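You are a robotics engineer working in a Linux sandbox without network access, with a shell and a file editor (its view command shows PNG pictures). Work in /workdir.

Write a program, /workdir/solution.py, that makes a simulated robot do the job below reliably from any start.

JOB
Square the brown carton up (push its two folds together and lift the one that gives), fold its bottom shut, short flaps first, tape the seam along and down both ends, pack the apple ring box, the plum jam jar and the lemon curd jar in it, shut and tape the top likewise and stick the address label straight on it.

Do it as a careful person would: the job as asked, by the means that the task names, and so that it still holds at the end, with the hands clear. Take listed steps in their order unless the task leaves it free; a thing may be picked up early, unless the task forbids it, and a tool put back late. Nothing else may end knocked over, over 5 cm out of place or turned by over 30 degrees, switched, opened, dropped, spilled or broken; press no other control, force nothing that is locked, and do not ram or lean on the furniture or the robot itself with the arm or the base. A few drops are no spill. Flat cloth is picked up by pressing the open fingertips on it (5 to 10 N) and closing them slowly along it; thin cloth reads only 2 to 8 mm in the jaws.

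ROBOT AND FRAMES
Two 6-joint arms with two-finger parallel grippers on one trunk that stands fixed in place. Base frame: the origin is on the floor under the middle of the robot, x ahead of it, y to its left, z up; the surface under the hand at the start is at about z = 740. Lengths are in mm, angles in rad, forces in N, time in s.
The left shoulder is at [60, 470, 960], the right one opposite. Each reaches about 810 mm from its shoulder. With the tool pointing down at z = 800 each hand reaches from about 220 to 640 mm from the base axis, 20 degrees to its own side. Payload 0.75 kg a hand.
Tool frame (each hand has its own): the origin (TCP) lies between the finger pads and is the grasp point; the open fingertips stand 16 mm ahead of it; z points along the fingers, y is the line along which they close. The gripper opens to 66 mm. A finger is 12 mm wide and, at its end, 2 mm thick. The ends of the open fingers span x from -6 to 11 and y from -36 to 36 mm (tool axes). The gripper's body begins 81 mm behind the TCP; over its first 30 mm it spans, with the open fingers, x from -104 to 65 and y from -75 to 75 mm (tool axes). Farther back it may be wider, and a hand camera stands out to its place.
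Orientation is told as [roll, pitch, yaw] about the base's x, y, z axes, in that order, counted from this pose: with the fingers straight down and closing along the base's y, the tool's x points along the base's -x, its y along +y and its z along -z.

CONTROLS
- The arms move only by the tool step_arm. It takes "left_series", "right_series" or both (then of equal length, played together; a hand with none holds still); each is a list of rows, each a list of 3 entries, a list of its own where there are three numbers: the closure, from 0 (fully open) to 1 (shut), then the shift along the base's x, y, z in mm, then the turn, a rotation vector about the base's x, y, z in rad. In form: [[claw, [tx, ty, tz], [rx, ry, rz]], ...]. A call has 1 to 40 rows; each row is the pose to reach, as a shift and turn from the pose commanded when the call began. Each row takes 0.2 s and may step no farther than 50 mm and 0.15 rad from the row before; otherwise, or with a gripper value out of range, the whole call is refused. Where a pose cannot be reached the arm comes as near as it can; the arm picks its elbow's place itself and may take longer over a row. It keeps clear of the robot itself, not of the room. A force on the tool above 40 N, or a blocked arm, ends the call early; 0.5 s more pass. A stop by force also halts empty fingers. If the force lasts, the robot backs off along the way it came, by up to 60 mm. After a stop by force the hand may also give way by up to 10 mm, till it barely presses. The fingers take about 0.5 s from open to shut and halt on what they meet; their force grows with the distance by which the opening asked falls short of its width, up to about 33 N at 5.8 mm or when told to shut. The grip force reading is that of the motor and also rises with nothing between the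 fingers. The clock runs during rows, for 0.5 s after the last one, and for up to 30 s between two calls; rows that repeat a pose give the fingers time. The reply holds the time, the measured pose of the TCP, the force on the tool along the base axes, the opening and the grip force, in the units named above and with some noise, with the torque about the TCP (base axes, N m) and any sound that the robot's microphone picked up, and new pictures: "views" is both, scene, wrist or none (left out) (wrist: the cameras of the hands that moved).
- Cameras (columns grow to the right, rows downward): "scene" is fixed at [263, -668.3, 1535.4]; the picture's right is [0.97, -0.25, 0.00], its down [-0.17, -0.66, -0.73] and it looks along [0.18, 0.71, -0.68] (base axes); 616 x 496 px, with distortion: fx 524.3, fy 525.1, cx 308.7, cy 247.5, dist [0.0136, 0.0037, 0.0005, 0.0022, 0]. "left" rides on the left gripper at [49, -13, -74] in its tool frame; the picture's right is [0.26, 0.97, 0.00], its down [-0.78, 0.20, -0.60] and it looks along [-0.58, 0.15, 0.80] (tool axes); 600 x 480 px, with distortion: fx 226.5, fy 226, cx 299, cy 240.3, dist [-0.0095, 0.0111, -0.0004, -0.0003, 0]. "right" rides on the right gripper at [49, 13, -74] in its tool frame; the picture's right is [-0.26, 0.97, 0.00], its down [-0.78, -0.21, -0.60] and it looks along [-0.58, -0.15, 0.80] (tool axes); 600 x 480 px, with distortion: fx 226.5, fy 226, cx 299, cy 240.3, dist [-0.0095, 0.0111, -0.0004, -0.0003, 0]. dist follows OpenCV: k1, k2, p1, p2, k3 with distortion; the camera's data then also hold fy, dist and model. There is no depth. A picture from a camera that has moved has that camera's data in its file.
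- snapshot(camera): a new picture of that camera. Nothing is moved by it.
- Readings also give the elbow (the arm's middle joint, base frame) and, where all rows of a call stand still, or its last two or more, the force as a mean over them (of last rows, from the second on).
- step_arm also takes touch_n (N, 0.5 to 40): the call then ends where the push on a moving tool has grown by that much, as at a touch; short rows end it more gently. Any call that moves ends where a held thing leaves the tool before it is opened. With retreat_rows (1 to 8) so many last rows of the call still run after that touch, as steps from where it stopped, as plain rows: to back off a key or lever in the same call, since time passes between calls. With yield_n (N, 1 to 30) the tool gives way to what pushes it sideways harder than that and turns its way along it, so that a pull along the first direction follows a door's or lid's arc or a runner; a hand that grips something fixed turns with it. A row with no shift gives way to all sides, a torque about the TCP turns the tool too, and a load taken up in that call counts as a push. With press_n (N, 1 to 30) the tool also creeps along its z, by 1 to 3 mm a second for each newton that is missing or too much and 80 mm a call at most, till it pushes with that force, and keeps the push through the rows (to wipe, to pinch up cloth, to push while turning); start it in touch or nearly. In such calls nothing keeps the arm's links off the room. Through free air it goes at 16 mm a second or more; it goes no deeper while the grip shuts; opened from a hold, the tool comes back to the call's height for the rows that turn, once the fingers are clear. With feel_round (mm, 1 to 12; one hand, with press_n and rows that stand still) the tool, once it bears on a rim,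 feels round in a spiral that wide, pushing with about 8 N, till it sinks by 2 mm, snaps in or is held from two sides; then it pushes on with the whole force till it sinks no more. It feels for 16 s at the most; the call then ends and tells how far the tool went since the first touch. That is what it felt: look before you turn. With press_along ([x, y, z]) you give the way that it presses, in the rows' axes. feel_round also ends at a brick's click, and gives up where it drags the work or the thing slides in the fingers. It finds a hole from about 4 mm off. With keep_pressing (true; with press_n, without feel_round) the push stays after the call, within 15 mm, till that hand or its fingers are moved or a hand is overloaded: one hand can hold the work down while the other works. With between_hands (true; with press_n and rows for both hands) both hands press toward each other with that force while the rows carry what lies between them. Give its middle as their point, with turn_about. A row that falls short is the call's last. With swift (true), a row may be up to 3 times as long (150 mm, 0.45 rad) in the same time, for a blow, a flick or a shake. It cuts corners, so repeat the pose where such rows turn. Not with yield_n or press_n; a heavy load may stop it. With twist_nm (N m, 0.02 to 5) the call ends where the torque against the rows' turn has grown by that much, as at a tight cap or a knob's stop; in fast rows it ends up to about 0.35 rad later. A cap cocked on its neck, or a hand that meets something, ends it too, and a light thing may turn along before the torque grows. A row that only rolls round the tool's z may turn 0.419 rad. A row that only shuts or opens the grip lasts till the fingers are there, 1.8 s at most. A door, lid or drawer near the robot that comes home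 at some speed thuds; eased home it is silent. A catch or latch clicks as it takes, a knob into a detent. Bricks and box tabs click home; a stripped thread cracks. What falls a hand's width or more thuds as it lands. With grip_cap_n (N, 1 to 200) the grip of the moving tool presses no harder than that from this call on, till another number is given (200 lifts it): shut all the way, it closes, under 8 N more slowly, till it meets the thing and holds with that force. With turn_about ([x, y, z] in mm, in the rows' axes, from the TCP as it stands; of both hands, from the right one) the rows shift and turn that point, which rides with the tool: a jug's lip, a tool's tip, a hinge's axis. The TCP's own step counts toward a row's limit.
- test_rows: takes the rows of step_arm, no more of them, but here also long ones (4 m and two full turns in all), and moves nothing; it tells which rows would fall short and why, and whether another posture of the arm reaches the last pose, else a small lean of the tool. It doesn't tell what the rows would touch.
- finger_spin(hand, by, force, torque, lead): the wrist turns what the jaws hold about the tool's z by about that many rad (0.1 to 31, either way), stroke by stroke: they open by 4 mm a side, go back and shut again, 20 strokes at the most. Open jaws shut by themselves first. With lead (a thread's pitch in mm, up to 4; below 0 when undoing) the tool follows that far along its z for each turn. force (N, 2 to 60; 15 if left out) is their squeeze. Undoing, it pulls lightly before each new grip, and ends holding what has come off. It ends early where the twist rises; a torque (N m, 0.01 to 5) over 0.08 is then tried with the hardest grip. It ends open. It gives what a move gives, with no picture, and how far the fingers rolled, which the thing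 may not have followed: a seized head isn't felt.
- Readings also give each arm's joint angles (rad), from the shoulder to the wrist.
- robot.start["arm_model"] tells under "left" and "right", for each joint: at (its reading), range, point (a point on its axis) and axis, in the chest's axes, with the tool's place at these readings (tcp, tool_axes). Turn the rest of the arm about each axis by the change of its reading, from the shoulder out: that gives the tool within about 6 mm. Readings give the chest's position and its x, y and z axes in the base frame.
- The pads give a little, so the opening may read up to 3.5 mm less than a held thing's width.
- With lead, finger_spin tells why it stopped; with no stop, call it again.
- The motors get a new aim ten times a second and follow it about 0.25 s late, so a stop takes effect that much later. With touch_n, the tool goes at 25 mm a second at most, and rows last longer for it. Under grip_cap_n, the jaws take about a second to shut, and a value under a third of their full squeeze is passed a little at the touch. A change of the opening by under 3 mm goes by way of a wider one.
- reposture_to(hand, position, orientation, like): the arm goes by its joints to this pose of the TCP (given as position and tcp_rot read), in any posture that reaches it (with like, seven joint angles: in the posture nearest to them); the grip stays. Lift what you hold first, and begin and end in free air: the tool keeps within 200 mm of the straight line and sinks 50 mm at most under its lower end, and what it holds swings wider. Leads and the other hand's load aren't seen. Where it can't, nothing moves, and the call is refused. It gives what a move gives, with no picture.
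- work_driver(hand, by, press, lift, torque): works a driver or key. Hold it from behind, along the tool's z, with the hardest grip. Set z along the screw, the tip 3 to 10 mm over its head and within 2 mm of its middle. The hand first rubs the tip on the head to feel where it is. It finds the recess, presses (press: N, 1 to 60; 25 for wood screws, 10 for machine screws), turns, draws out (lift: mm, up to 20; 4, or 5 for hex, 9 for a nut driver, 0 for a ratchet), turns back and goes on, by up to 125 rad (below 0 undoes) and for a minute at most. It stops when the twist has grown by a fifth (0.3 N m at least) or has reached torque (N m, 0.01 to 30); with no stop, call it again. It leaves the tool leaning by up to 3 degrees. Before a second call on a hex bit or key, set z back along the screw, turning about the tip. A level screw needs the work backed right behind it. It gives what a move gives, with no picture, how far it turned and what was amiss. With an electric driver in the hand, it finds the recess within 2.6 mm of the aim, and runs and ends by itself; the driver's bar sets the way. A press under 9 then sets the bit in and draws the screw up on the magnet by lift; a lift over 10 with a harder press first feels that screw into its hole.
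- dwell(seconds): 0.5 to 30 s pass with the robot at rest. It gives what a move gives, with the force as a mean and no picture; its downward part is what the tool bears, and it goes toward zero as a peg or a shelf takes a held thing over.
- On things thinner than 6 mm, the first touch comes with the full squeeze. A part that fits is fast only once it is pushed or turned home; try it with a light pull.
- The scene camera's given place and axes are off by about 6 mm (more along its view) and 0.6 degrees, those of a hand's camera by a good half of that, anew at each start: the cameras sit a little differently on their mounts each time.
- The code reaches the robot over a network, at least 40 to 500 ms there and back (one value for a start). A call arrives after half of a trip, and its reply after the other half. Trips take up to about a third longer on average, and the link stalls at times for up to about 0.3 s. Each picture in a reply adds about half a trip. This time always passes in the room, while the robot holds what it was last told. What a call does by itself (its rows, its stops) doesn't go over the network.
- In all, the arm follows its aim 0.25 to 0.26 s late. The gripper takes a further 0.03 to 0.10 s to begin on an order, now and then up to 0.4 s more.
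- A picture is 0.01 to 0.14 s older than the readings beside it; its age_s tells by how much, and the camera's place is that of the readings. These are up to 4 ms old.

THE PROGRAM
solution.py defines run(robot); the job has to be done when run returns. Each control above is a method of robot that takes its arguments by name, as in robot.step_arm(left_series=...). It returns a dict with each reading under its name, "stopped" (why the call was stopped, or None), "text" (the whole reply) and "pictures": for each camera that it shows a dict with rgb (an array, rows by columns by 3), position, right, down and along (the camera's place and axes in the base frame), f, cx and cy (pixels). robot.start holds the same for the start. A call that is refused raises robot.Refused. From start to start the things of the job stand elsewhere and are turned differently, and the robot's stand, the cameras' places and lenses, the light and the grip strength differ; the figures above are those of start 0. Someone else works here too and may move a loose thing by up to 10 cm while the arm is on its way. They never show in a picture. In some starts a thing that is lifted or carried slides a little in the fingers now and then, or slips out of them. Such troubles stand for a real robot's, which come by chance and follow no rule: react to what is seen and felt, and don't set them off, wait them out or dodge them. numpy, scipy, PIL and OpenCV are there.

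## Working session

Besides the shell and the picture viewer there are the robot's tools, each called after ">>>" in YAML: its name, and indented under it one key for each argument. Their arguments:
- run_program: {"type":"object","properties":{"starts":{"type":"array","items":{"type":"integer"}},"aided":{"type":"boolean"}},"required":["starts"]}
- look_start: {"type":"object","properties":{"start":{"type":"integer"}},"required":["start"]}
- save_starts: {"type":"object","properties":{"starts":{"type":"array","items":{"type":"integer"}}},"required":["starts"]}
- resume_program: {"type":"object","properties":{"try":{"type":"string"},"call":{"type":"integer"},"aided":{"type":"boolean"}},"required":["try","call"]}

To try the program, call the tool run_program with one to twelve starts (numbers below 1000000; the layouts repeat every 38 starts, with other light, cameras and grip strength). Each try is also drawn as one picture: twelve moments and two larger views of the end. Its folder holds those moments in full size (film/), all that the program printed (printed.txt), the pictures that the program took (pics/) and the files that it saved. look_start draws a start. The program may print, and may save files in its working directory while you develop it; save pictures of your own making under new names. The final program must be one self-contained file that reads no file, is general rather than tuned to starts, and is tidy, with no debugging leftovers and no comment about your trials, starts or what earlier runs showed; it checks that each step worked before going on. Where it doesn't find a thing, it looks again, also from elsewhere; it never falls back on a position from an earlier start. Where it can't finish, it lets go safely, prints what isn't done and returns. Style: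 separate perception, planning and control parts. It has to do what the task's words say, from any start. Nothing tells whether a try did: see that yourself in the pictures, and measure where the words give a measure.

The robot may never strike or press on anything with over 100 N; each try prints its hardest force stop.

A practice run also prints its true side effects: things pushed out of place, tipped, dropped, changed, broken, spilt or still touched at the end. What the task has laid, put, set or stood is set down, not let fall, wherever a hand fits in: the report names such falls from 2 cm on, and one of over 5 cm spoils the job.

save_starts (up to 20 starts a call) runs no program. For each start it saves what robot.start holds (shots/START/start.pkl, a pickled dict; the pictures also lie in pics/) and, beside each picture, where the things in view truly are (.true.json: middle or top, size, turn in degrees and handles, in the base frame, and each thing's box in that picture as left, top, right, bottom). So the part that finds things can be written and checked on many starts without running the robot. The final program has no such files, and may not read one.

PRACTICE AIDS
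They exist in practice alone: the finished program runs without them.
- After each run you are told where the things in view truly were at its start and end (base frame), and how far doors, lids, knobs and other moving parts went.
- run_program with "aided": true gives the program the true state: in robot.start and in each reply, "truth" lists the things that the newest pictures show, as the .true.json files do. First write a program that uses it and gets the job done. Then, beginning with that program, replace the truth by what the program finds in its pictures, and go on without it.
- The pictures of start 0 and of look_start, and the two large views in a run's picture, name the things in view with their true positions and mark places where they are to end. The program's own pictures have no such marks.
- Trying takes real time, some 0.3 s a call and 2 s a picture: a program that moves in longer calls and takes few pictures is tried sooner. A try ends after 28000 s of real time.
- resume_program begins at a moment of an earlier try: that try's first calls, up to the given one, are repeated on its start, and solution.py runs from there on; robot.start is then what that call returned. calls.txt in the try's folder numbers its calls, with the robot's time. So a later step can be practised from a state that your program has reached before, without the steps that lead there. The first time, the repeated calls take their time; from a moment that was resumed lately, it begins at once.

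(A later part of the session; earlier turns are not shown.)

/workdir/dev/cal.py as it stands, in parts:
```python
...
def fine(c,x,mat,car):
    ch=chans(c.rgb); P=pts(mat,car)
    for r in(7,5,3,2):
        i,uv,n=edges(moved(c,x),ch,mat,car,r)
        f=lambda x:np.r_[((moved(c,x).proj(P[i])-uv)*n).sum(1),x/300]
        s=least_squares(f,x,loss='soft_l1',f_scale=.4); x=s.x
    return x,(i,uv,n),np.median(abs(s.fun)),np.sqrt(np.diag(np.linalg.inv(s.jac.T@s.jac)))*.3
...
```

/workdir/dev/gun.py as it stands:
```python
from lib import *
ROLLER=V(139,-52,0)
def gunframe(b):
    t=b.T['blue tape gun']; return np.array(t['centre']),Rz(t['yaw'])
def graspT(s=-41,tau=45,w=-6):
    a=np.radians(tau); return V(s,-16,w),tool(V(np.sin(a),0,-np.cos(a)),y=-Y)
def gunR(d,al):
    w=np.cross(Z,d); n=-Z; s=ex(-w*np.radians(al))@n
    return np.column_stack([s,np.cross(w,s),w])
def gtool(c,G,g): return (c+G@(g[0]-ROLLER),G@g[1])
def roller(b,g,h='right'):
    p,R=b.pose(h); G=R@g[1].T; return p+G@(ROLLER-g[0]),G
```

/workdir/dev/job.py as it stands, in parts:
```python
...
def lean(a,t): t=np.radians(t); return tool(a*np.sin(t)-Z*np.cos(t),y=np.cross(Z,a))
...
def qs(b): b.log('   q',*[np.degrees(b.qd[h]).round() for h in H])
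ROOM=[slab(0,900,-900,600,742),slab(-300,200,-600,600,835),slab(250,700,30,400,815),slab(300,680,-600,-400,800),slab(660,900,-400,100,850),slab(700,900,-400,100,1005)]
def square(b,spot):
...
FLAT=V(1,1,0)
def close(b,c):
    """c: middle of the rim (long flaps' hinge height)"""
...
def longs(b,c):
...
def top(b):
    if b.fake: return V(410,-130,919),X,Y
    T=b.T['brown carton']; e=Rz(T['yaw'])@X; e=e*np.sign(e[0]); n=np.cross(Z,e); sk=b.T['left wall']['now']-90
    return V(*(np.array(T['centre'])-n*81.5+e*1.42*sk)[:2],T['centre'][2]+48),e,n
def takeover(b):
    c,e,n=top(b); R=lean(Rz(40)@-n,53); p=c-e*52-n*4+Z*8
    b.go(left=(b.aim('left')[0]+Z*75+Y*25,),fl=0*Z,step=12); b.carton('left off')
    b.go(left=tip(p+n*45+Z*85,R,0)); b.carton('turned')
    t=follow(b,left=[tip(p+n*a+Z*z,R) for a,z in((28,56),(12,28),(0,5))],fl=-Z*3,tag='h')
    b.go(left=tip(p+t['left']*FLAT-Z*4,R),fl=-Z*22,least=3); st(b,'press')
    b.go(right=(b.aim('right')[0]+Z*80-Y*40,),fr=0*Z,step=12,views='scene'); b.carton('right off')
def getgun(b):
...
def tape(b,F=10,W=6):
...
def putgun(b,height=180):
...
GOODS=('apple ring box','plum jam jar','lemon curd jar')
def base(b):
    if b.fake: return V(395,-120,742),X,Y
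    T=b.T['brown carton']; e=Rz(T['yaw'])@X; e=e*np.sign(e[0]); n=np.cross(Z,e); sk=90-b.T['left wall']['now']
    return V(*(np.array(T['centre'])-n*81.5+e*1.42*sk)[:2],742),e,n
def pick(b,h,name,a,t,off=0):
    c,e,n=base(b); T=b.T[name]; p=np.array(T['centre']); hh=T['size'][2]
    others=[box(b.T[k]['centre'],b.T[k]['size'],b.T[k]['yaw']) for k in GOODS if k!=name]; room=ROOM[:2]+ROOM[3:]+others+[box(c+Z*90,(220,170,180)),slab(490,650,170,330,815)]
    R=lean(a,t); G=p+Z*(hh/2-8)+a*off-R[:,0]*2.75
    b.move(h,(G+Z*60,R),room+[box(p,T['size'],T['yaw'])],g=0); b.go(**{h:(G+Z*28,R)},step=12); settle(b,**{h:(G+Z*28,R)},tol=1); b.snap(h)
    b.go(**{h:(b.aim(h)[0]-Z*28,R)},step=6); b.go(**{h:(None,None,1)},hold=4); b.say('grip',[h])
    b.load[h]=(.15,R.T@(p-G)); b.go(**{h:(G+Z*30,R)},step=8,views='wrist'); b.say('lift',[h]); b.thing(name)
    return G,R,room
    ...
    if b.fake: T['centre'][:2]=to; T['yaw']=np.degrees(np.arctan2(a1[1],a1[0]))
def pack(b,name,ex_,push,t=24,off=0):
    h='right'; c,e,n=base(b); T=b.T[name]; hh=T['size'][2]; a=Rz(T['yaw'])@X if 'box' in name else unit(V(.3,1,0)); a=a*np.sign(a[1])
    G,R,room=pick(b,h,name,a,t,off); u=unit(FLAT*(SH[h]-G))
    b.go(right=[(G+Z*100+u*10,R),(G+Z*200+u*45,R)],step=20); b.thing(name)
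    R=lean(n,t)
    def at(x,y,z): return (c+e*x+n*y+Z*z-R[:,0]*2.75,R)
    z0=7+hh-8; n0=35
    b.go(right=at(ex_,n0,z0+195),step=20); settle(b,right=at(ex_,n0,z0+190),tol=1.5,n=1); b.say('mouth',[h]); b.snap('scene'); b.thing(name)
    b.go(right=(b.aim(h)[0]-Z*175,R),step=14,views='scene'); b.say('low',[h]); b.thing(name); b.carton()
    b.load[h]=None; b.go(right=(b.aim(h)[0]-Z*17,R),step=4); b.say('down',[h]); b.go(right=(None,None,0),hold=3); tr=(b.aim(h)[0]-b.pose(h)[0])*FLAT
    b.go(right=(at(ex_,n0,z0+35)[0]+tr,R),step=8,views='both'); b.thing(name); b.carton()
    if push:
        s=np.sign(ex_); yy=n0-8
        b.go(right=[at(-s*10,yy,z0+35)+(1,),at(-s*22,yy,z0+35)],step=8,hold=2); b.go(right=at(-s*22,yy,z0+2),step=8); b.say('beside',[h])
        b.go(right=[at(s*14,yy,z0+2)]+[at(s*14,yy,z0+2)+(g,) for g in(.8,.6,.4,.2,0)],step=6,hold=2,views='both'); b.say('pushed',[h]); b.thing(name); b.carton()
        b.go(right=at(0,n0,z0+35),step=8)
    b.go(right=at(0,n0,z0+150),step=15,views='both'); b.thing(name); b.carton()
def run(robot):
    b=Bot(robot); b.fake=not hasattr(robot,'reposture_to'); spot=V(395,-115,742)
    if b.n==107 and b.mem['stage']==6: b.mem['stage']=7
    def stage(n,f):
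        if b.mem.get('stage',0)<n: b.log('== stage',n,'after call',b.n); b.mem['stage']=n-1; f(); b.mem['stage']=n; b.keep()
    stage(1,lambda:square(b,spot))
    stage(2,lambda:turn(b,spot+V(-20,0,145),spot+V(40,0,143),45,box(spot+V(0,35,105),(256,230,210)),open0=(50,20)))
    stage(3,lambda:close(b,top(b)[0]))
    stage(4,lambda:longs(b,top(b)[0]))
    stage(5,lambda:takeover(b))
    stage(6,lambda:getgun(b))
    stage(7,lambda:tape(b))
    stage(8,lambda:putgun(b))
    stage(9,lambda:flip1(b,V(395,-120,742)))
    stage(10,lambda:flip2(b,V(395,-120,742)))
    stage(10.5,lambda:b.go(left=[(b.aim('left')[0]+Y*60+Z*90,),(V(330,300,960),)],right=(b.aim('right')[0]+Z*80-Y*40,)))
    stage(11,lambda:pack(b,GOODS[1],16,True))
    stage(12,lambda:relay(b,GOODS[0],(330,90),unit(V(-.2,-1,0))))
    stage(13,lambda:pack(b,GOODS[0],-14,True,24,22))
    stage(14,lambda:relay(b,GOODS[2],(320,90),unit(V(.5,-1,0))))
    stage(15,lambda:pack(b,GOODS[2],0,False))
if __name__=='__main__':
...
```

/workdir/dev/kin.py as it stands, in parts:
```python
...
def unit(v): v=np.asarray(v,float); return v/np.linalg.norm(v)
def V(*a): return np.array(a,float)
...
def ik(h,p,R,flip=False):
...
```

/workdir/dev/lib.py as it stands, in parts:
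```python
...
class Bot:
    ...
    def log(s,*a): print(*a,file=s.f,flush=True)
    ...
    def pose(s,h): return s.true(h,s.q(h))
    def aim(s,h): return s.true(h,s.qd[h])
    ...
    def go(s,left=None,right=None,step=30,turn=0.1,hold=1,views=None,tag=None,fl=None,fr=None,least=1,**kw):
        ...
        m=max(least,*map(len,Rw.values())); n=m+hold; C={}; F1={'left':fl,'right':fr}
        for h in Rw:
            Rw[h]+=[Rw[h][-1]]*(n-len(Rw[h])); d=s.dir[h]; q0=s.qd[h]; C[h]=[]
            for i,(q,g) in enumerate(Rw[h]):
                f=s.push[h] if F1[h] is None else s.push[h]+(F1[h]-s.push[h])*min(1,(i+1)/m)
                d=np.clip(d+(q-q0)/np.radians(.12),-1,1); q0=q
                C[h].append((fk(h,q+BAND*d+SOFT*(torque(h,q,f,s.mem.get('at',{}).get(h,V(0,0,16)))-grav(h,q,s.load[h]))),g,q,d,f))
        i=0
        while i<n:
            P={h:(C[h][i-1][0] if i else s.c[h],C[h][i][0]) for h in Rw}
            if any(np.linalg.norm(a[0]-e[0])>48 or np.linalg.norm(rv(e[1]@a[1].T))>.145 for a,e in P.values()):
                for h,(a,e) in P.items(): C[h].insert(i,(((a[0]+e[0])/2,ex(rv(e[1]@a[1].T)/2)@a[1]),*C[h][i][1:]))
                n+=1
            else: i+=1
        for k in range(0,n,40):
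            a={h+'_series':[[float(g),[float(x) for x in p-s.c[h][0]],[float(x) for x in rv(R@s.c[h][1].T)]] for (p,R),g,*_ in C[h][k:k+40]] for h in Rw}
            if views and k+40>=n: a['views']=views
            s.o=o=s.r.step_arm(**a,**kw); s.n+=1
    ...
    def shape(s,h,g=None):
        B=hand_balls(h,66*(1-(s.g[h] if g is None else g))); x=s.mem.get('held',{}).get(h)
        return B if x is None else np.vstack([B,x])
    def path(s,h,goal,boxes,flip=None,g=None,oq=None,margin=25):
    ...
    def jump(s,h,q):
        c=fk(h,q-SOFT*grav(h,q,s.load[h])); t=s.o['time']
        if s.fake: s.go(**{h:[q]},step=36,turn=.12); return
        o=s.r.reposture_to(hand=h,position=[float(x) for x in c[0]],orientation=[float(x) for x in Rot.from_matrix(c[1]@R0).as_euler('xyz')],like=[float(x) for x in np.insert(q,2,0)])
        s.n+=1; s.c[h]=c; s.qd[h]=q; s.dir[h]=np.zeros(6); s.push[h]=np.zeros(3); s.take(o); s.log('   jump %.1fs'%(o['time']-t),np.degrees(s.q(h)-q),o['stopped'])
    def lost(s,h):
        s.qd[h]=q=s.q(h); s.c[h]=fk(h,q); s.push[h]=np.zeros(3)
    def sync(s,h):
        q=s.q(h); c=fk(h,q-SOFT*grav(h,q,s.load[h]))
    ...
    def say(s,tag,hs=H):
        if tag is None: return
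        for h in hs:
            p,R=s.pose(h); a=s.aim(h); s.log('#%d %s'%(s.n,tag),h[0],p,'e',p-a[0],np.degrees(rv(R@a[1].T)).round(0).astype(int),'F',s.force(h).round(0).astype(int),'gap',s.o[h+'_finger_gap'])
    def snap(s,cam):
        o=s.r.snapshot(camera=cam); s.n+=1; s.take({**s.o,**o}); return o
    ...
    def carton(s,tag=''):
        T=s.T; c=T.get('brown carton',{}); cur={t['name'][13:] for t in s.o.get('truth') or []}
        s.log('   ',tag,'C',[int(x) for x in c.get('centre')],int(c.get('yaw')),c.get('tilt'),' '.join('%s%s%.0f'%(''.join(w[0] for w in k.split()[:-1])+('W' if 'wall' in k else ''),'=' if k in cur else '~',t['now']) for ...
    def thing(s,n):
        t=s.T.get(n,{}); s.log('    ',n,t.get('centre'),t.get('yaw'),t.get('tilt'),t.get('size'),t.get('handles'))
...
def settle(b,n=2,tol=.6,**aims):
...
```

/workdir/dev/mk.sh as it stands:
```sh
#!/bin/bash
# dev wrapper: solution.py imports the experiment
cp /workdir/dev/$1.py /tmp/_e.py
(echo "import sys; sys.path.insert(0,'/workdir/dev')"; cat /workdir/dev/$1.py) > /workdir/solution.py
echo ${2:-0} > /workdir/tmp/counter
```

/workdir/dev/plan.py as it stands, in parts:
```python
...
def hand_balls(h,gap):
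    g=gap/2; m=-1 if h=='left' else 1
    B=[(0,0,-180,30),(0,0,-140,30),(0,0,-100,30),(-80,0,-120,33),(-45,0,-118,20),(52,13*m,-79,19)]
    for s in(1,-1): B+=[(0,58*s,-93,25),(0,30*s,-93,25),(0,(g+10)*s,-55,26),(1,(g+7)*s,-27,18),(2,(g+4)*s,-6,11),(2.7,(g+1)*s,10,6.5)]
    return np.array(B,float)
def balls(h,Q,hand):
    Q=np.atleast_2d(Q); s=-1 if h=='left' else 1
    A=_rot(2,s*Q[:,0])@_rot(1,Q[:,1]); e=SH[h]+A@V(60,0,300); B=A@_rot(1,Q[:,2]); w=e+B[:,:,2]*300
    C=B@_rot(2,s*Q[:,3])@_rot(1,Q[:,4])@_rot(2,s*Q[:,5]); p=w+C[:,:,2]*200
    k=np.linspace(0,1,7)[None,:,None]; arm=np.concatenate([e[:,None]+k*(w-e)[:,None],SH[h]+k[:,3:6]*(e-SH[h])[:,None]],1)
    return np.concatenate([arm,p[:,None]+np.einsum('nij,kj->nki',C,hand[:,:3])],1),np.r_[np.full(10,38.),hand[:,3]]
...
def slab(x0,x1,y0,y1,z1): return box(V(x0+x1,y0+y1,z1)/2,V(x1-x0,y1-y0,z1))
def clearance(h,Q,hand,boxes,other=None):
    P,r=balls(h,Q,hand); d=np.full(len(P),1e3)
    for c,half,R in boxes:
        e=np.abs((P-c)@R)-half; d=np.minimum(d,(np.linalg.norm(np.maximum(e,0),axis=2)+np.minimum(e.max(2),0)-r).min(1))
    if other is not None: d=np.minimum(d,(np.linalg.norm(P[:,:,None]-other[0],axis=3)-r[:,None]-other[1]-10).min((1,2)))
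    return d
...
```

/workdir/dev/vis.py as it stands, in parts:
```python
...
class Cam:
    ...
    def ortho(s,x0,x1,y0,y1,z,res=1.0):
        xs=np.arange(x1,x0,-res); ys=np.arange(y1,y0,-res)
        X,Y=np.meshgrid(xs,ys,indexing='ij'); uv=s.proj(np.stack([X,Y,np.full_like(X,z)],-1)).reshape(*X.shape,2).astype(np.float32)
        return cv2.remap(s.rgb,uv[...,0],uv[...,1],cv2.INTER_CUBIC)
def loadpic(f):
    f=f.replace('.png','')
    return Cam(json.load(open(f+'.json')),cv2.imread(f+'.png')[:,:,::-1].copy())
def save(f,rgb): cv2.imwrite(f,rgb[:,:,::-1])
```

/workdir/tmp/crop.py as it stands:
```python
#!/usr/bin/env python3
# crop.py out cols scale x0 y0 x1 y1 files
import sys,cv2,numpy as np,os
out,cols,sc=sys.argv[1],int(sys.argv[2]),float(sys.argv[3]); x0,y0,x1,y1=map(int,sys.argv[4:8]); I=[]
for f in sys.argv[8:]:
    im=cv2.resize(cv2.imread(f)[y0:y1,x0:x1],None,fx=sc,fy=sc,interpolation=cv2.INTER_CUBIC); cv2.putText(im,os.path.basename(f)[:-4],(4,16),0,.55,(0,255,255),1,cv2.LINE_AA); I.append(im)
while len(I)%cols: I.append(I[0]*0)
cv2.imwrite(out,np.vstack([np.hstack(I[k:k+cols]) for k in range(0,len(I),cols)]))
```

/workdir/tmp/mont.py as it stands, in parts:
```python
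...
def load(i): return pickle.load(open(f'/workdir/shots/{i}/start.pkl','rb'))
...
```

View /workdir/tmp/a.png

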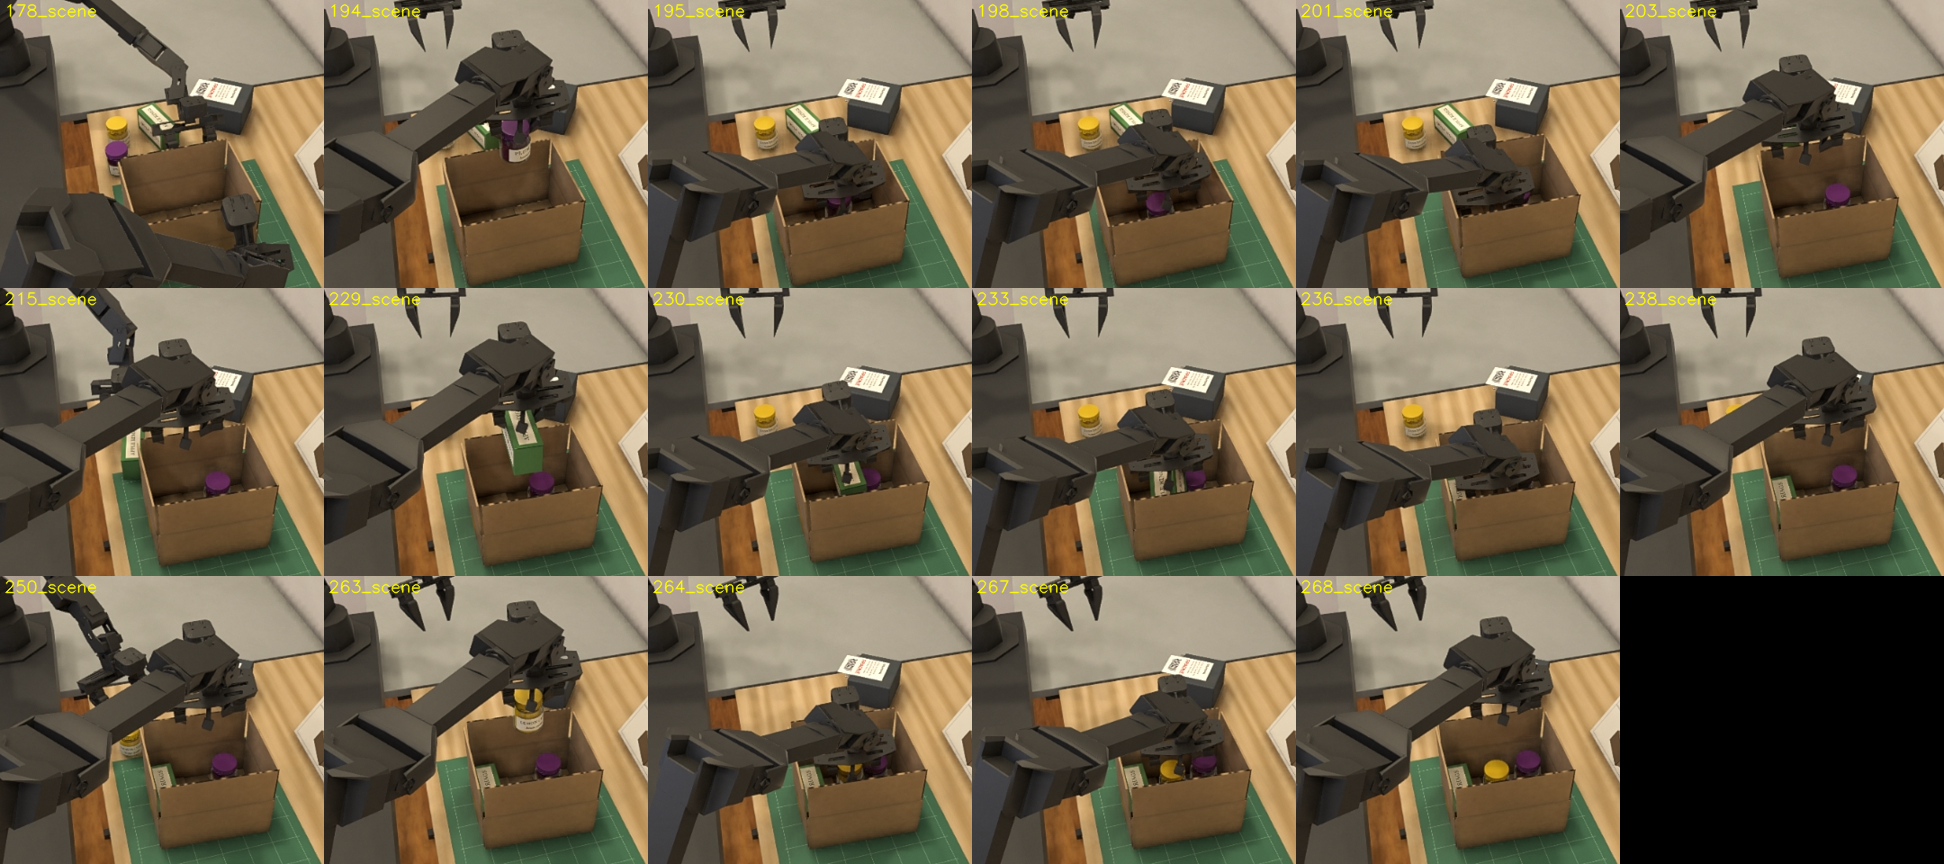

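```bash
cd /workdir
python3 - <<'E'
import sys; sys.path.insert(0,'dev')
from job import *
for s in (1,-1):
  for e in(-1,1):
    for z in (811,1005):
      R=Ry(-e*11)@lean(s*Y,24); p=V(395+e*35,-120+s*35,z)
      print(s,e,z,[None if q is None else np.degrees(q).round() for q in(ik('right',p,R),ik('right',p,R,True))])
for az in range(-90,271,30):
    R=lean(Rz(az)@X,24); print(az,[None if q is None else np.degrees(q).round() for q in(ik('right',V(380,-130,1005),R),ik('right',V(380,-130,1005),R,True))])
E
```

```text
1 -1 811 [array([ 42.,  34.,  95.,  34.,  48., -68.]), array([  42.,   34.,   95., -146.,  -48.,  112.])]
1 -1 1005 [array([ 42.,  19.,  79.,  26.,  75., -51.]), array([  42.,   19.,   79., -154.,  -75.,  129.])]
1 1 811 [array([ 42.,  34.,  94.,  22.,  29., -67.]), array([  42.,   34.,   94., -158.,  -29.,  113.])]
1 1 1005 [array([ 42.,  19.,  78.,  12.,  59., -54.]), array([  42.,   19.,   78., -168.,  -59.,  126.])]
-1 -1 811 [array([ 50.,  45.,  73.,  -7.,  87., 139.]), array([ 50.,  45.,  73., 173., -87., -41.])]
-1 -1 1005 [array([ 50.,  34.,  54.,  -8., 117., 135.]), array([  50.,   34.,   54.,  172., -117.,  -45.])]
-1 1 811 [array([ 50.,  45.,  73., -24.,  76., 151.]), array([ 50.,  45.,  73., 156., -76., -29.])]
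-1 1 1005 [array([ 50.,  34.,  53., -24., 103., 139.]), array([  50.,   34.,   53.,  156., -103.,  -41.])]
-90 [array([ 53.,  38.,  47., -16., 114., 139.]), array([  53.,   38.,   47.,  164., -114.,  -41.])]
-60 [array([ 56.,  29.,  63., -22.,  99., 114.]), array([ 56.,  29.,  63., 158., -99., -66.])]
-30 [array([ 57.,  20.,  77., -24.,  83.,  90.]), array([ 57.,  20.,  77., 156., -83., -90.])]
0 [array([ 55.,  12.,  88., -21.,  67.,  61.]), array([  55.,   12.,   88.,  159.,  -67., -119.])]
30 [array([ 50.,   7.,  95., -10.,  56.,  24.]), array([  50.,    7.,   95.,  170.,  -56., -156.])]
60 [array([ 44.,   7.,  95.,   8.,  55., -19.]), array([  44.,    7.,   95., -172.,  -55.,  161.])]
90 [array([ 39.,  11.,  90.,  20.,  65., -57.]), array([  39.,   11.,   90., -160.,  -65.,  123.])]
120 [array([ 37.,  19.,  79.,  24.,  81., -87.]), array([  37.,   19.,   79., -156.,  -81.,   93.])]
150 [array([  37.,   28.,   64.,   22.,   97., -112.]), array([  37.,   28.,   64., -158.,  -97.,   68.])]
180 [array([  40.,   37.,   49.,   16.,  112., -136.]), array([  40.,   37.,   49., -164., -112.,   44.])]
210 [array([  44.,   43.,   37.,    7.,  123., -163.]), array([  44.,   43.,   37., -173., -123.,   17.])]
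240 [array([ 49.,  44.,  36.,  -5., 124., 167.]), array([  49.,   44.,   36.,  175., -124.,  -13.])]
270 [array([ 53.,  38.,  47., -16., 114., 139.]), array([  53.,   38.,   47.,  164., -114.,  -41.])]
```

```bash
cd /workdir; python3 - <<'E'
s=open('dev/job.py').read()
a=s.index('def pack('); z=s.index('def run(')
s=s[:a]+'''def pack(b,name,se,sn,t=24,off=0,tilt=11):
    h='right'; c,e,n=base(b); T=b.T[name]; hh=T['size'][2]; a=Rz(T['yaw'])@X if 'box' in name else unit(V(.3,1,0)); a=a*np.sign(a[1])
    G,R,room=pick(b,h,name,a,t,off); u=unit(FLAT*(SH[h]-G))
    b.go(right=[(G+Z*100+u*10,R),(G+Z*200+u*45,R)],step=20); b.thing(name)
    R=lean(n*sn,t); K=ex(-n*se*np.radians(tilt))
    def at(x,z,K=K): return (c+e*x*se+n*35*sn+Z*z-K@R[:,0]*2.75,K@R)
    z0=7+(hh-8)*np.cos(np.radians(tilt))+26*np.sin(np.radians(tilt))
    if sn<0: b.go(right=(c+Z*262,lean(e,t)),step=20)
    b.go(right=at(14,z0+190),step=20); settle(b,right=at(14,z0+190),tol=1.5,n=1); b.say('mouth',[h]); b.snap('scene'); b.thing(name); tr=b.aim(h)[0]-b.pose(h)[0]
    def go(x,z,**k): p,R=at(x,z); b.go(right=(p+tr,R),**k)
    go(22,z0+60,step=14); go(34,z0+15,step=8,views='scene'); b.say('low',[h]); b.thing(name); b.carton()
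    b.load[h]=None; go(34,z0-2,step=4); b.say('down',[h]); b.go(right=[(None,None,g) for g in(.3,.2,.1,0)],hold=2,views='wrist'); b.thing(name)
    go(30,z0+30,step=6,views='both'); b.thing(name); b.carton()
    go(15,z0+150,step=15,views='both'); b.thing(name); b.carton()
'''+s[z:]
s=s.replace("pack(b,GOODS[1],16,True)","pack(b,GOODS[1],1,1)").replace("pack(b,GOODS[0],-14,True,24,22)","pack(b,GOODS[0],-1,1,24,22)").replace("pack(b,GOODS[2],0,False))","""pack(b,GOODS[2],1,-1))
    stage(16,lambda:close(b,top(b)[0]))
    stage(17,lambda:longs(b,top(b)[0]))
    stage(18,lambda:takeover(b))
    stage(19,lambda:getgun(b))
    stage(20,lambda:tape(b))
    stage(21,lambda:putgun(b,102))""")
s=s.replace("    if b.fake: return V(410,-130,919),X,Y\n","    if b.mem['stage']>10: c,e,n=base(b); return c+Z*98,e,n\n    if b.fake: return V(410,-130,919),X,Y\n")
s=s.replace("slab(250,700,30,400,815)","slab(250,700,60,400,815)")
open('dev/job.py','w').write(s)
s=open('dev/lib.py').read()
s=s.replace("        i=0\n        while i<n:","""        if s.fake:
            for h in Rw:
                d=clearance(h,np.array([q+np.radians(s.cal[h][:6]) for q,g in Rw[h]]),s.shape(h),[slab(-300,200,-600,600,835)]).min()
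                if d<25: s.log('   route-low platform',h,s.mem.get('stage'),round(d))
        i=0
        while i<n:""")
open('dev/lib.py','w').write(s)
E
python3 dev/job.py | tail -22; dev/mk.sh job
```

```text
   route right 3 [ 63.  52.  49.   8.  56. -19.] clr [28.]
   route left 1 [ 48.   4. 131.  -4.  21.   6.] clr [37.]
   route right 3 [ 64.  45.  62.   5.  50. -12.] clr [36.]
   route left 3 [ 86.  41.  75. -66.  53.  99.] clr [31.]
   route right 3 [ 35.  36.  54.   8.  84. 124.] clr [31.]
   route-low platform left 15 20
   route-low platform left 15 14
   route-low platform left 15 17
   route-low platform left 15 24
   route left 3 [41. 27. 94. 60. 40. -0.] clr [31.]
   route right 3 [  14.    7.  116.   42.   56. -100.] clr [55.]
   route right 1 [-17.  14. 137. 111.  27.  39.] clr [21.]
   route right 3 [ 25.  26.  67.  41.  61. -83.] clr [12.]
   route-low platform right 19 21
   route-low platform right 19 13
   route-low platform right 19 16
   route-low platform right 19 0
   route-low platform right 19 -1
   route right 3 [-17.   6. 136.  93.  25.  59.] clr [59.]
     blue tape gun [0, 0, 0] None None None [[1, 1, 1]]
     blue tape gun [0, 0, 0] None None None [[1, 1, 1]]
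```

```bash
cd /workdir; python3 - <<'E'
import sys; sys.path.insert(0,'dev')
from job import *
from gun import *
g=graspT(); P=[(34,9,0,58),(139,-52,0,30),(100,-35,0,30),(-130,-16,0,22),(-90,-16,0,22)]
held=np.array([[*(g[1].T@(V(*k[:3])-g[0])),k[3]] for k in P]); B=np.vstack([hand_balls('right',22),held])
for al in(-62,-58,-50,-44):
  for x,z in((-130,-14),(-120,-50)):
    p,R=gtool(V(395+x,-132,842+z),gunR(-X,al),g); q=ik('right',p,R); C,r=balls('right',q,B); C=C[0]
    d=np.hypot(np.maximum(C[:,0]-200,0),np.maximum(C[:,2]-835,0))-r; i=np.argsort(d)[:3]
    print(al,x,z,np.degrees(q).round(),[(int(k-10),C[k].round(),int(d[k])) for k in i])
from vis import *
c=loadpic('shots/0/pics/000_scene'); im=c.ortho(-150,350,-500,600,835,1.).copy()
for x in range(-100,301,50): cv2.line(im,(0,350-x),(1100,350-x),(255,0,0) if x==200 else (0,160,160),1)
save('tmp/a.png',im)
E
```

```text
-62 -130 -14 [ 107.   -2.  149. -106.   57.   77.] [(20, array([ 239., -132.,  861.]), 16), (19, array([ 265., -132.,  828.]), 34), (18, array([ 201., -132.,  931.]), 38)]
-62 -120 -50 [ 104.    6.  151. -115.   59.   89.] [(18, array([ 211., -132.,  895.]), 3), (20, array([ 249., -132.,  825.]), 18), (6, array([  48., -192.,  888.]), 27)]
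-58 -130 -14 [ 103.   -7.  149. -105.   51.   74.] [(20, array([ 241., -132.,  863.]), 19), (19, array([ 265., -132.,  828.]), 35), (18, array([ 208., -132.,  935.]), 42)]
-58 -120 -50 [ 101.    1.  151. -115.   53.   87.] [(18, array([ 218., -132.,  899.]), 8), (20, array([ 251., -132.,  827.]), 20), (6, array([  55., -192.,  904.]), 43)]
-50 -130 -14 [  95.  -15.  147. -100.   38.   66.] [(20, array([ 246., -132.,  866.]), 25), (19, array([ 265., -132.,  828.]), 35), (18, array([ 224., -132.,  942.]), 51)]
-50 -120 -50 [  92.   -7.  150. -115.   39.   83.] [(18, array([ 234., -132.,  906.]), 20), (20, array([ 256., -132.,  830.]), 26), (19, array([ 275., -132.,  792.]), 44)]
-44 -130 -14 [ 88. -18. 145. -93.  28.  58.] [(20, array([ 250., -132.,  868.]), 29), (19, array([ 265., -132.,  828.]), 35), (18, array([ 236., -132.,  946.]), 58)]
-44 -120 -50 [  85.  -12.  148. -114.   28.   79.] [(18, array([ 246., -132.,  910.]), 29), (20, array([ 260., -132.,  832.]), 30), (19, array([ 275., -132.,  792.]), 44)]
```

View /workdir/tmp/a.png

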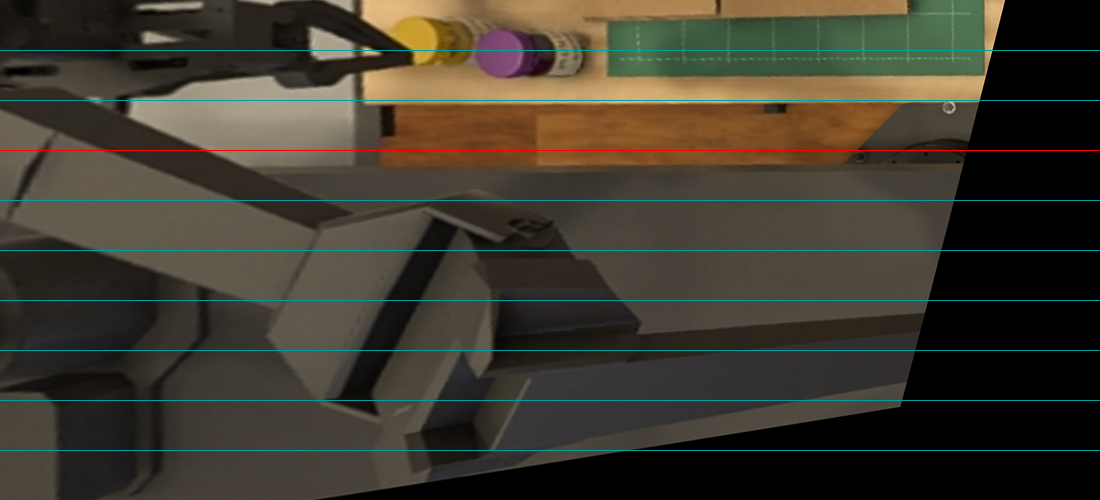

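>>> resume_program:
  try: "049_start0"
  call: 138
  aided: true

```text
start 0: the program crashed; ended at 715 s after 162 calls; force stops 0; side effects: pc gun is still touched; picture: runs/050_start0/film.png
truly, at the start (base frame, mm): brown carton middle [465.0, -14.0, 744.0], turned -89.0 degrees; apple ring box middle [408.0, 199.0, 771.0], turned 111.0 degrees; brown carton inside top [422.0, -15.0, 825.0], turned -89.0 degrees; plum jam jar middle [296.0, 109.0, 775.0], turned 28.0 degrees; lemon curd jar middle [309.0, 197.0, 775.0], turned 20.0 degrees; address label middle [569.0, 248.0, 815.0], turned -124.0 degrees; brown carton left bottom flap middle [379.0, 9.0, 750.0], turned to 0.0 degrees (shut 90.0, open 0.0); brown carton front bottom flap middle [376.0, -16.0, 744.0], turned to 0.0 degrees (shut 90.0, open 0.0); brown carton back bottom flap middle [379.0, -176.0, 753.0], turned to 0.0 degrees (shut 90.0, open 0.0); brown carton left wall middle [464.0, 11.0, 750.0], turned to 2.0 degrees (shut 90.0, open 0.0); brown carton right bottom flap middle [383.0, -201.0, 747.0], turned to -0.0 degrees (shut 90.0, open 0.0); brown carton back wall middle [467.0, -174.0, 753.0], turned to 178.0 degrees (shut 90.0, open 0.0); brown carton right wall middle [468.0, -199.0, 747.0], turned to 2.0 degrees (shut 90.0, open 0.0); brown carton left top flap middle [549.0, 13.0, 750.0], turned to 0.0 degrees (shut 90.0, open 0.0); brown carton front top flap middle [553.0, -12.0, 744.0], turned to 0.0 degrees (shut 90.0, open 0.0); brown carton back top flap middle [556.0, -172.0, 753.0], turned to 0.0 degrees (shut 90.0, open 0.0)
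truly, at the end (base frame, mm): brown carton middle [388.0, -81.0, 792.0], turned -1.0 degrees; lemon curd jar middle [435.0, -198.0, 784.0], turned -171.0 degrees; address label middle [569.0, 248.0, 815.0], turned -124.0 degrees; blue tape gun middle [363.0, -211.0, 1094.0], turned 69.0 degrees; brown carton front top flap middle [388.0, -121.0, 840.0], turned to 90.3 degrees (shut 90.0, open 0.0); brown carton left top flap middle [323.0, -161.0, 836.0], turned to 90.0 degrees (shut 90.0, open 0.0); brown carton right top flap middle [455.0, -164.0, 836.0], turned to 90.0 degrees (shut 90.0, open 0.0); brown carton back top flap middle [390.0, -204.0, 840.0], turned to 90.1 degrees (shut 90.0, open 0.0); brown carton front bottom flap middle [388.0, -121.0, 744.0], turned to 90.0 degrees (shut 90.0, open 0.0); brown carton left wall middle [282.0, -162.0, 792.0], turned to 88.8 degrees (shut 90.0, open 0.0); brown carton right wall middle [496.0, -163.0, 792.0], turned to 88.8 degrees (shut 90.0, open 0.0); brown carton back wall middle [390.0, -244.0, 792.0], turned to 91.2 degrees (shut 90.0, open 0.0); label feeder middle [590.0, 233.0, 777.0], turned -124.0 degrees; leaflet middle [797.0, -163.0, 873.0], turned -91.0 degrees
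truly, parts that move: brown carton left bottom flap turns from 90 (shut) to 0 (open) degrees: 0 at the start, 0 to 90 on the way, 89.7 at the end; brown carton front bottom flap turns from 90 (shut) to 0 (open) degrees: 0 at the start, 0 to 90.3 on the way, 90 at the end; brown carton back bottom flap turns from 90 (shut) to 0 (open) degrees: 0 at the start, 0 to 90.2 on the way, 90 at the end; brown carton left wall turns from 90 (shut) to 0 (open) degrees: 2 at the start, 2 to 88.9 on the way, 88.8 at the end; brown carton right bottom flap turns from 90 (shut) to 0 (open) degrees: -0 at the start, -0 to 90 on the way, 89.7 at the end; brown carton back wall turns from 90 (shut) to 0 (open) degrees: 178 at the start, 91.2 to 178 on the way, 91.2 at the end; brown carton right wall turns from 90 (shut) to 0 (open) degrees: 2 at the start, 2 to 88.9 on the way, 88.8 at the end; brown carton left top flap turns from 90 (shut) to 0 (open) degrees: 0 at the start, 0 to 90 on the way, 90 at the end
Traceback (most recent call last):
  File "solution.py", line 213, in run
    stage(21,lambda:putgun(b,102))
    ~~~~~^^^^^^^^^^^^^^^^^^^^^^^^^
  File "solution.py", line 191, in stage
    if b.mem.get('stage',0)<n: b.log('== stage',n,'after call',b.n); b.mem['stage']=n-1; f(); b.mem['stage']=n; b.keep()
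                                                                                         ~^^
  File "solution.py", line 213, in <lambda>
    stage(21,lambda:putgun(b,102))
                    ~~~~~~^^^^^^^
  File "solution.py", line 132, in putgun
    b.move(h,(p+Z*110,R),ROOM[:3]+ROOM[4:]+[body],flip=False); b.go(right=(p+Z*25,R),step=15); settle(b,right=(p+Z*25,R),tol=2,n=1); b.snap(h); b.thing('blue tape gun')
    ~~~~~~^^^^^^^^^^^^^^^^^^^^^^^^^^^^^^^^^^^^^^^^^^^^^^^^^^^
  File "/workdir/dev/lib.py", line 130, in move
    s.jump(h,w); q=w; continue
    ~~~~~~^^^^^
  File "/workdir/dev/lib.py", line 139, in jump
    o=s.r.reposture_to(hand=h,position=[float(x) for x in c[0]],orientation=[float(x) for x in Rot.from_matrix(c[1]@R0).as_euler('xyz')],like=[float(x) for x in np.insert(q,2,0)])
Refused: it found no way there; nothing moved
```

```bash
cd /workdir; R=$(tmp/L); grep -v -E "route|jump| q |rip$| grip | lift " $R/log.txt | cut -c1-140 | sed 's/\.0//g; s/ bb.90 fb.90 lb.90//; s/lW=88 rb.90//; s/\[[0-9]*, 5[04], [0-9]*\] None//; s/  */ /g' | uniq; python3 tmp/crop.py tmp/a.png 7 .75 100 80 460 420 $(ls $R/pics/*_scene.png)
```

```text
state from 049_start0/state.pkl 138 0.8
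== stage 11 after call 138
 plum jam jar [295, 107, 800] 28 1 
 plum jam jar [279, 66, 971] 28 1 
#151 mouth r [ 413. -84.4 1005.9] e [ 0.6 -0.6 -2.4] [0 0 0] F [ 6 6 -2] gap 48.7
 plum jam jar [419, -87, 979] 45 10 
#154 low r [432.8 -82.6 834.4] e [-0.6 -0.2 1.2] [0 0 0] F [-4 -2 0] gap 48.7
 plum jam jar [439, -85, 808] 46 11 
 C [397, -39, 792] 0 90 rW=88
#155 down r [431.8 -83.3 815.2] e [-1.7 -0.9 -1.1] [0 0 0] F [-1 -1 0] gap 48.7
 plum jam jar [439, -87, 784] 45 0 
 C [397, -39, 792] 0 90 rW=88
 plum jam jar [439, -87, 784] 45 0 
 C [397, -39, 792] 0 90 rW=88
== stage 12 after call 158
 apple ring box [407, 199, 803] 110 0 
#167 down l [329. 87.3 795.8] e [-0.5 -0.2 0.6] [0 0 0] F [2 0 2] gap 47.9
 apple ring box [330, 89, 772] 79 1 
== stage 13 after call 170
 apple ring box [331, 88, 801] 78 2 
 apple ring box [311, 49, 972] 78 2 
#180 mouth r [387.1 -83.8 997.7] e [ 0.6 -0.8 -0.3] [0 0 0] F [ 6 5 -1] gap 47.9
 apple ring box [384, -108, 976] 90 11 
#183 low r [366.8 -82.6 825.1] e [ 1. -0.5 1.7] [ 0 -1 0] F [-1 -1 0] gap 47.9
 apple ring box [364, -106, 803] 90 10 
 C [397, -39, 792] 0 90 rW=88
#184 down r [366.2 -82.5 808.1] e [ 0.4 -0.4 1.8] [0 0 0] F [1 0 1] gap 47.9
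 apple ring box [363, -107, 780] 88 0 
 C [397, -39, 792] 0 90 rW~88
 apple ring box [363, -107, 780] 88 0 
 C [397, -39, 792] 0 90 rW=88
== stage 14 after call 187
 lemon curd jar [309, 195, 806] 19 0 
#197 down l [319.8 89. 802.4] e [-1.3 1.2 -0.8] [0 0 0] F [0 2 4] gap 48.2
 lemon curd jar [319, 89, 775] 1 0 
== stage 15 after call 200
 lemon curd jar [319, 87, 799] 1 1 
 lemon curd jar [301, 47, 970] 1 1 
#211 mouth r [ 413.2 -158.6 1007. ] e [-0.8 -0.6 1.1] [0 0 0] F [-6 -6 -4] gap 47.9
 lemon curd jar [420, -156, 978] -162 11 
#214 low r [ 433.6 -157.2 831.8] e [-1.3 0.3 2. ] [0 0 0] F [-4 -5 0] gap 47.8
 lemon curd jar [441, -155, 803] -162 11 
 C [397, -39, 792] 0 90 rW=88
#215 down r [ 434. -157.3 815.7] e [-0.9 0.1 2.9] [0 0 0] F [-2 -1 4] gap 47.8
 lemon curd jar [448, -155, 784] -165 1 
 lemon curd jar [448, -157, 784] -170 0 
 C [397, -39, 792] 0 90 lW~88 rb=90 rW=88
 lemon curd jar [448, -157, 784] -170 0 
 C [397, -39, 792] 0 90 rW=88
== stage 16 after call 218
 0 l e[ 1 1 -4] t[ 1 1 -3] r e[1 0 1] t[1 0 1] C [397, -39, 792] 0 90 rW=88
 s l e[ 1 1 -3] t[ 1 2 -6] r e[1 0 1] t[1 0 2] C [397, -39, 792] 0 90 lt=11 rt=8 rW=88
 s l e[ 2 1 -3] t[ 3 3 -8] r e[-2 1 0] t[0 0 2] C [397, -40, 792] 0 90 lt=25 rt=18 rW=88
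 s l e[-1 0 -1] t[ 2 3 -9] r e[-2 1 -1] t[-2 1 1] C [397, -40, 792] 0 90 lt=45 rt=30 rW=88
 s l e[0 0 0] t[ 2 3 -9] r e[ 2 -1 -4] t[-1 0 -2] C [397, -40, 792] 0 90 lt=64 rt=43 rW=88
 s l e[ 3 4 -10] t[ 5 6 -17] r e[-1 0 -3] t[-1 0 -4] C [398, -41, 792] 1 90 lt=66 rt=51 rW=88
 s l e[ 6 8 -20] t[ 9 13 -25] r e[0 1 0] t[-1 1 -4] C [399, -42, 792] 1 90 lt=66 rt=59 rW=88
 s r e[-3 0 -1] t[-4 1 -5] C [399, -42, 792] 1 90 lt=66 rt=73 rW=88
 s r e[-10 -1 -11] t[-11 0 -14] C [399, -42, 792] 1 90 lt=66 rt=76 rW=88
 s r e[-11 4 1] t[-20 3 -13] C [399, -48, 792] -2 90 bb=90 fb=90 ft=3 lb~90 lt=82 rt=96 rW=88
#231 L [ 341. -123. 866.] [-6. 2. 25.] R [ 414. -134. 832.] [11. 4. 8.] th 88 [399, -48, 792] -2 90
 held C [395, -51, 792] -3 90 lt=86 rt=101 rW=88
#232 L [ 322. -105. 861.] [ 2. -7. -2.] R [ 409. -136. 827.] [ 7. 0. 14.] th 88 [395, -51, 792] -3 90
== stage 17 after call 232
 l l e[6 2 3] t[5 2 2] C [381, -57, 792] -1 90 lt=85 lW~88 rb=90 rt=101 rW=88
 l l e[ 2 -1 1] t[6 1 3] C [381, -57, 792] -1 90 bb=90 fb=90 ft=11 lb=90 lt=86 lW~88 rb=90 rt=101 rW=88
 l l e[ 0 -1 -1] t[6 0 2] C [384, -60, 792] -1 90 bb=90 fb=90 ft=30 lb=90 lt=86 lW~88 rb=90 rt=101 rW=89
 l l e[-3 -1 -4] t[ 4 -1 -1] C [387, -66, 792] -1 90 bb=90 fb=90 ft=44 lb=90 lt=88 lW~88 rb=90 rt=101 rW=89
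 l l e[ -9 -2 -15] t[ -4 -2 -13] C [391, -76, 792] 0 90 bb=90 fb=90 ft=44 lb=90 lt=88 lW~88 rb=90 rt=101 rW=89
#240 L [398. -95. 860.] [-10. 21. 18.] R [ 408. -158. 826.] [ 5. -4. 9.] th 88 [391, -76, 792] 0 90
 right off C [388, -82, 792] -1 90 bb=90 fb=90 ft=90 lb=90 lt=90 lW=89 rb=90 rt=90 rW=89
#242 press L [389. -95. 817.] [ 4. -4. 5.] R [ 392. -169. 919.] [ 0. 1. -2.] th 88.9 [388, -82, 792] -1 90
 r r e[2 0 2] t[1 0 2] C [388, -82, 792] -1 90 bb~90 bt=6 fb=90 ft=90 lb=90 lt=90 lW=89 rb=90 rt=90 rW=89
 r r e[-1 5 2] t[0 4 3] C [388, -82, 792] -1 90 bb~90 bt=19 fb=90 ft=90 lb=90 lt=90 lW=89 rb=90 rt=90 rW=89
 r r e[-3 2 0] t[-2 6 3] C [388, -81, 792] -1 90 bb~90 bt=35 fb=90 ft=90 lb=90 lt=90 lW=89 rb=90 rt=90 rW=89
 r r e[-2 -1 -2] t[-4 5 2] C [388, -81, 792] -1 90 bb~90 bt=49 fb=90 ft=90 lb=90 lt=90 lW=89 rb=90 rt=90 rW=89
 r r e[-2 -2 -3] t[-5 4 -1] C [388, -81, 792] -1 90 bb~90 bt=63 fb=90 ft=90 lb=90 lt=90 lW=89 rb=90 rt=90 rW=89
 b r e[-1 0 0] t[-5 4 -1] C [388, -81, 792] -1 90 bb=90 bt=79 fb=90 ft=90 lb=90 lt=90 lW~89 rb=90 rt=90 rW=89
 b r e[ 0 1 -1] t[-5 5 -1] C [388, -81, 792] -1 90 bb=90 bt=90 fb=90 ft=90 lb=90 lt=90 lW=89 rb=90 rt=90 rW=89
#250 L [389. -93. 817.] [ 2. -2. 5.] R [ 394. -169. 847.] [ 2. -3. 10.] th 88.8 [388, -81, 792] -1 90
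== stage 18 after call 250
 left off C [388, -81, 792] -1 90 bb=90 bt=90 fb=90 ft=53 lb=90 lt=90 lW=89 rb=90 rt=90 rW=89
 turned C [388, -81, 792] -1 90 bb=90 bt=90 fb=90 ft=53 lb=90 lt=90 lW=89 rb=90 rt=90 rW=89
 h l e[-1 -2 2] t[-1 -1 1] C [388, -81, 792] -1 90 bb=90 bt=90 fb=90 ft=53 lb=90 lt=90 lW=89 rb=90 rt=90 rW=89
 h l e[ 0 0 -1] t[-1 -2 1] C [388, -81, 792] -1 90 bb=90 bt=90 fb=90 ft=60 lb=90 lt=90 lW=89 rb=90 rt=90 rW=89
 h l e[-1 2 -5] t[-2 0 -3] C [388, -81, 792] -1 90 bb=90 bt=90 fb=90 ft=81 lb=90 lt=90 lW=89 rb=90 rt=90 rW=89
#256 press L [ 337. -166. 848.] [ 0. -1. 21.] R [ 394. -169. 847.] [ 2. -2. 9.] th 88.8 [388, -81, 792] -1 90
 right off C [388, -81, 792] -1 90 bb=90 bt=90 fb=90 ft=90 lb=90 lt=90 lW=89 rb=90 rt=90 rW=89
== stage 19 after call 257
== stage 20 after call 265
#268 135,-45 rol [133. 0. -45.] true [130. -11. -47.] t [ 2. -0. 0.] F [ 1. -0. -2.] M 0.21 [389, -244, 792] 21.5
#269 126,-45 rol [123. -2. -51.] true [121. -12. -53.] t [4. 1. 5.] F [ 8. 3. -5.] M 0.19 [389, -244, 792] 21.5
#270 120,-45 rol [129. -4. -46.] true [116. -13. -48.] t [4. 4. 5.] F [14. 2. -5.] M -0.85 [389, -244, 792] 22.1
#271 120,-25 rol [126. 4. -23.] true [116. -1. -24.] t [4. 1. 4.] F [ 6. -0. -8.] M -0.93 [389, -244, 792] 22.5
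#272 120,-2 rol [125. 3. -1.] true [117. 1. -2.] t [ 4. -1. 3.] F [ 6. 1. -6.] M -0.93 [389, -244, 792] 22.4
#273 119,9 rol [119. 5. 11.] true [110. 1. 8.] t [ 4. -4. 3.] F [11. 2. -1.] M -0.62 [389, -244, 792] 22.4
#274 112,13 rol [113. 0. 13.] true [111. -3. 8.] t [ 4. -4. 3.] F [ 9. 3. -0.] M -0.58 [389, -244, 792] 22.4
#275 100,12 rol [107. -5. 14.] true [111. -10. 7.] t [-2. -1. 3.] F [7. 2. 1.] M -0.54 [389, -244, 792] 22.4
#276 65,12 rol [64. 1. 19.] true [70. -9. 12.] t [-1. -1. 3.] F [4. 1. 7.] M -0.45 [389, -244, 792] 23.2
#277 25,12 rol [25. 1. 18.] true [31. -9. 12.] t [-1. -2. 3.] F [3. 1. 7.] M -0.56 [389, -244, 792] 23.2
#280 moved L [ 381. -100. 848.] [-2. 3. 21.] R [ 360. -157. 1016.] [3. 0. 6.] th 88.8 [387, -81, 792] -1 90
#281 -25,12 rol [-24. -1. 18.] true [-22. -8. 11.] t [-2. -1. 3.] F [3. 1. 4.] M -0.64 [389, -244, 792] 23.2
#282 -70,12 rol [-71. 2. 18.] true [-72. -8. 11.] t [-1. -2. 3.] F [2. 2. 3.] M -0.53 [389, -244, 792] 23.2
#283 -104,12 rol [-103. -2. 17.] true [-103. -9. 10.] t [-1. -1. 3.] F [ 0. -0. 7.] M -0.94 [389, -244, 792] 23.3
#284 -116,11 rol [-126. -3. 3.] true [-135. -16. -13.] t [6. 1. 3.] F [ 1. -2. -3.] M 0.30 [389, -244, 792] 21.7
#285 -128,4 rol [-125. -1. 1.] true [-123. -12. -4.] t [4. 1. 5.] F [-2. -3. -3.] M 0.46 [389, -244, 792] 21.7
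#286 -130,-14 rol [-126. 1. -12.] true [-125. -13. -17.] t [2. 1. 4.] F [ 1. -1. -2.] M 0.33 [389, -244, 792] 21.7
#287 -120,-16 rol [-123. 2. -17.] true [-124. -12. -27.] t [ 2. -0. 5.] F [-9. 4. -5.] M 16 [389, -244, 792] 22.9
#288 -120,-32 rol [-122. -2. -35.] true [-124. -16. -47.] t [2. 1. 7.] F [-6. -1. 0.] M 1.27 [389, -244, 792] 22.9
#289 -120,-50 rol [-122. -1. -50.] true [-125. -14. -63.] t [2. 2. 6.] F [-7. 1. -1.] M 1.13 [389, -244, 792] 22.9
 txt #290 heard: rip, snap
#290 -120,-50 rol [-126. 0. -52.] true [-125. -15. -58.] t [2. 2. 8.] F [-6. -0. -8.] M 1.30 [389, -244, 792] 23.2
#291 -120,-50 rol [-130. 2. -49.] true [-130. -13. -54.] t [2. 0. 7.] F [-10. -0. -6.] M 1.18 [389, -244, 792] 23.2
#292 -124,-50 rol [-133. 8. -44.] true [-131. -8. -48.] t [ 1. -5. 3.] F [-10. -5. -3.] M 1.15 [389, -244, 792] 23.2
 txt #293 right hand out of reach, approached as far as the arm can: row 1 (row 1: the arm can't take that pose from this posture; short b
#293 -128,-50 rol [-134. 9. -42.] true [-134. -7. -48.] t [ 1. -12. -2.] F [-12. -6. 0.] M 1.22 [389, -244, 792] 23.3
#295 -165,-50 rol [-165. 3. -41.] true [-183. -12. -52.] t [ 1. -14. -8.] F [ 2. 5. -3.] M 0.30 [390, -244, 792] 23.2
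#296 -165,40 rol [-167. -4. 38.] true [-184. -16. 27.] t [ 3. -12. -7.] F [ 1. 1. -7.] M 0.16 [390, -244, 792] 23
== stage 21 after call 296
```

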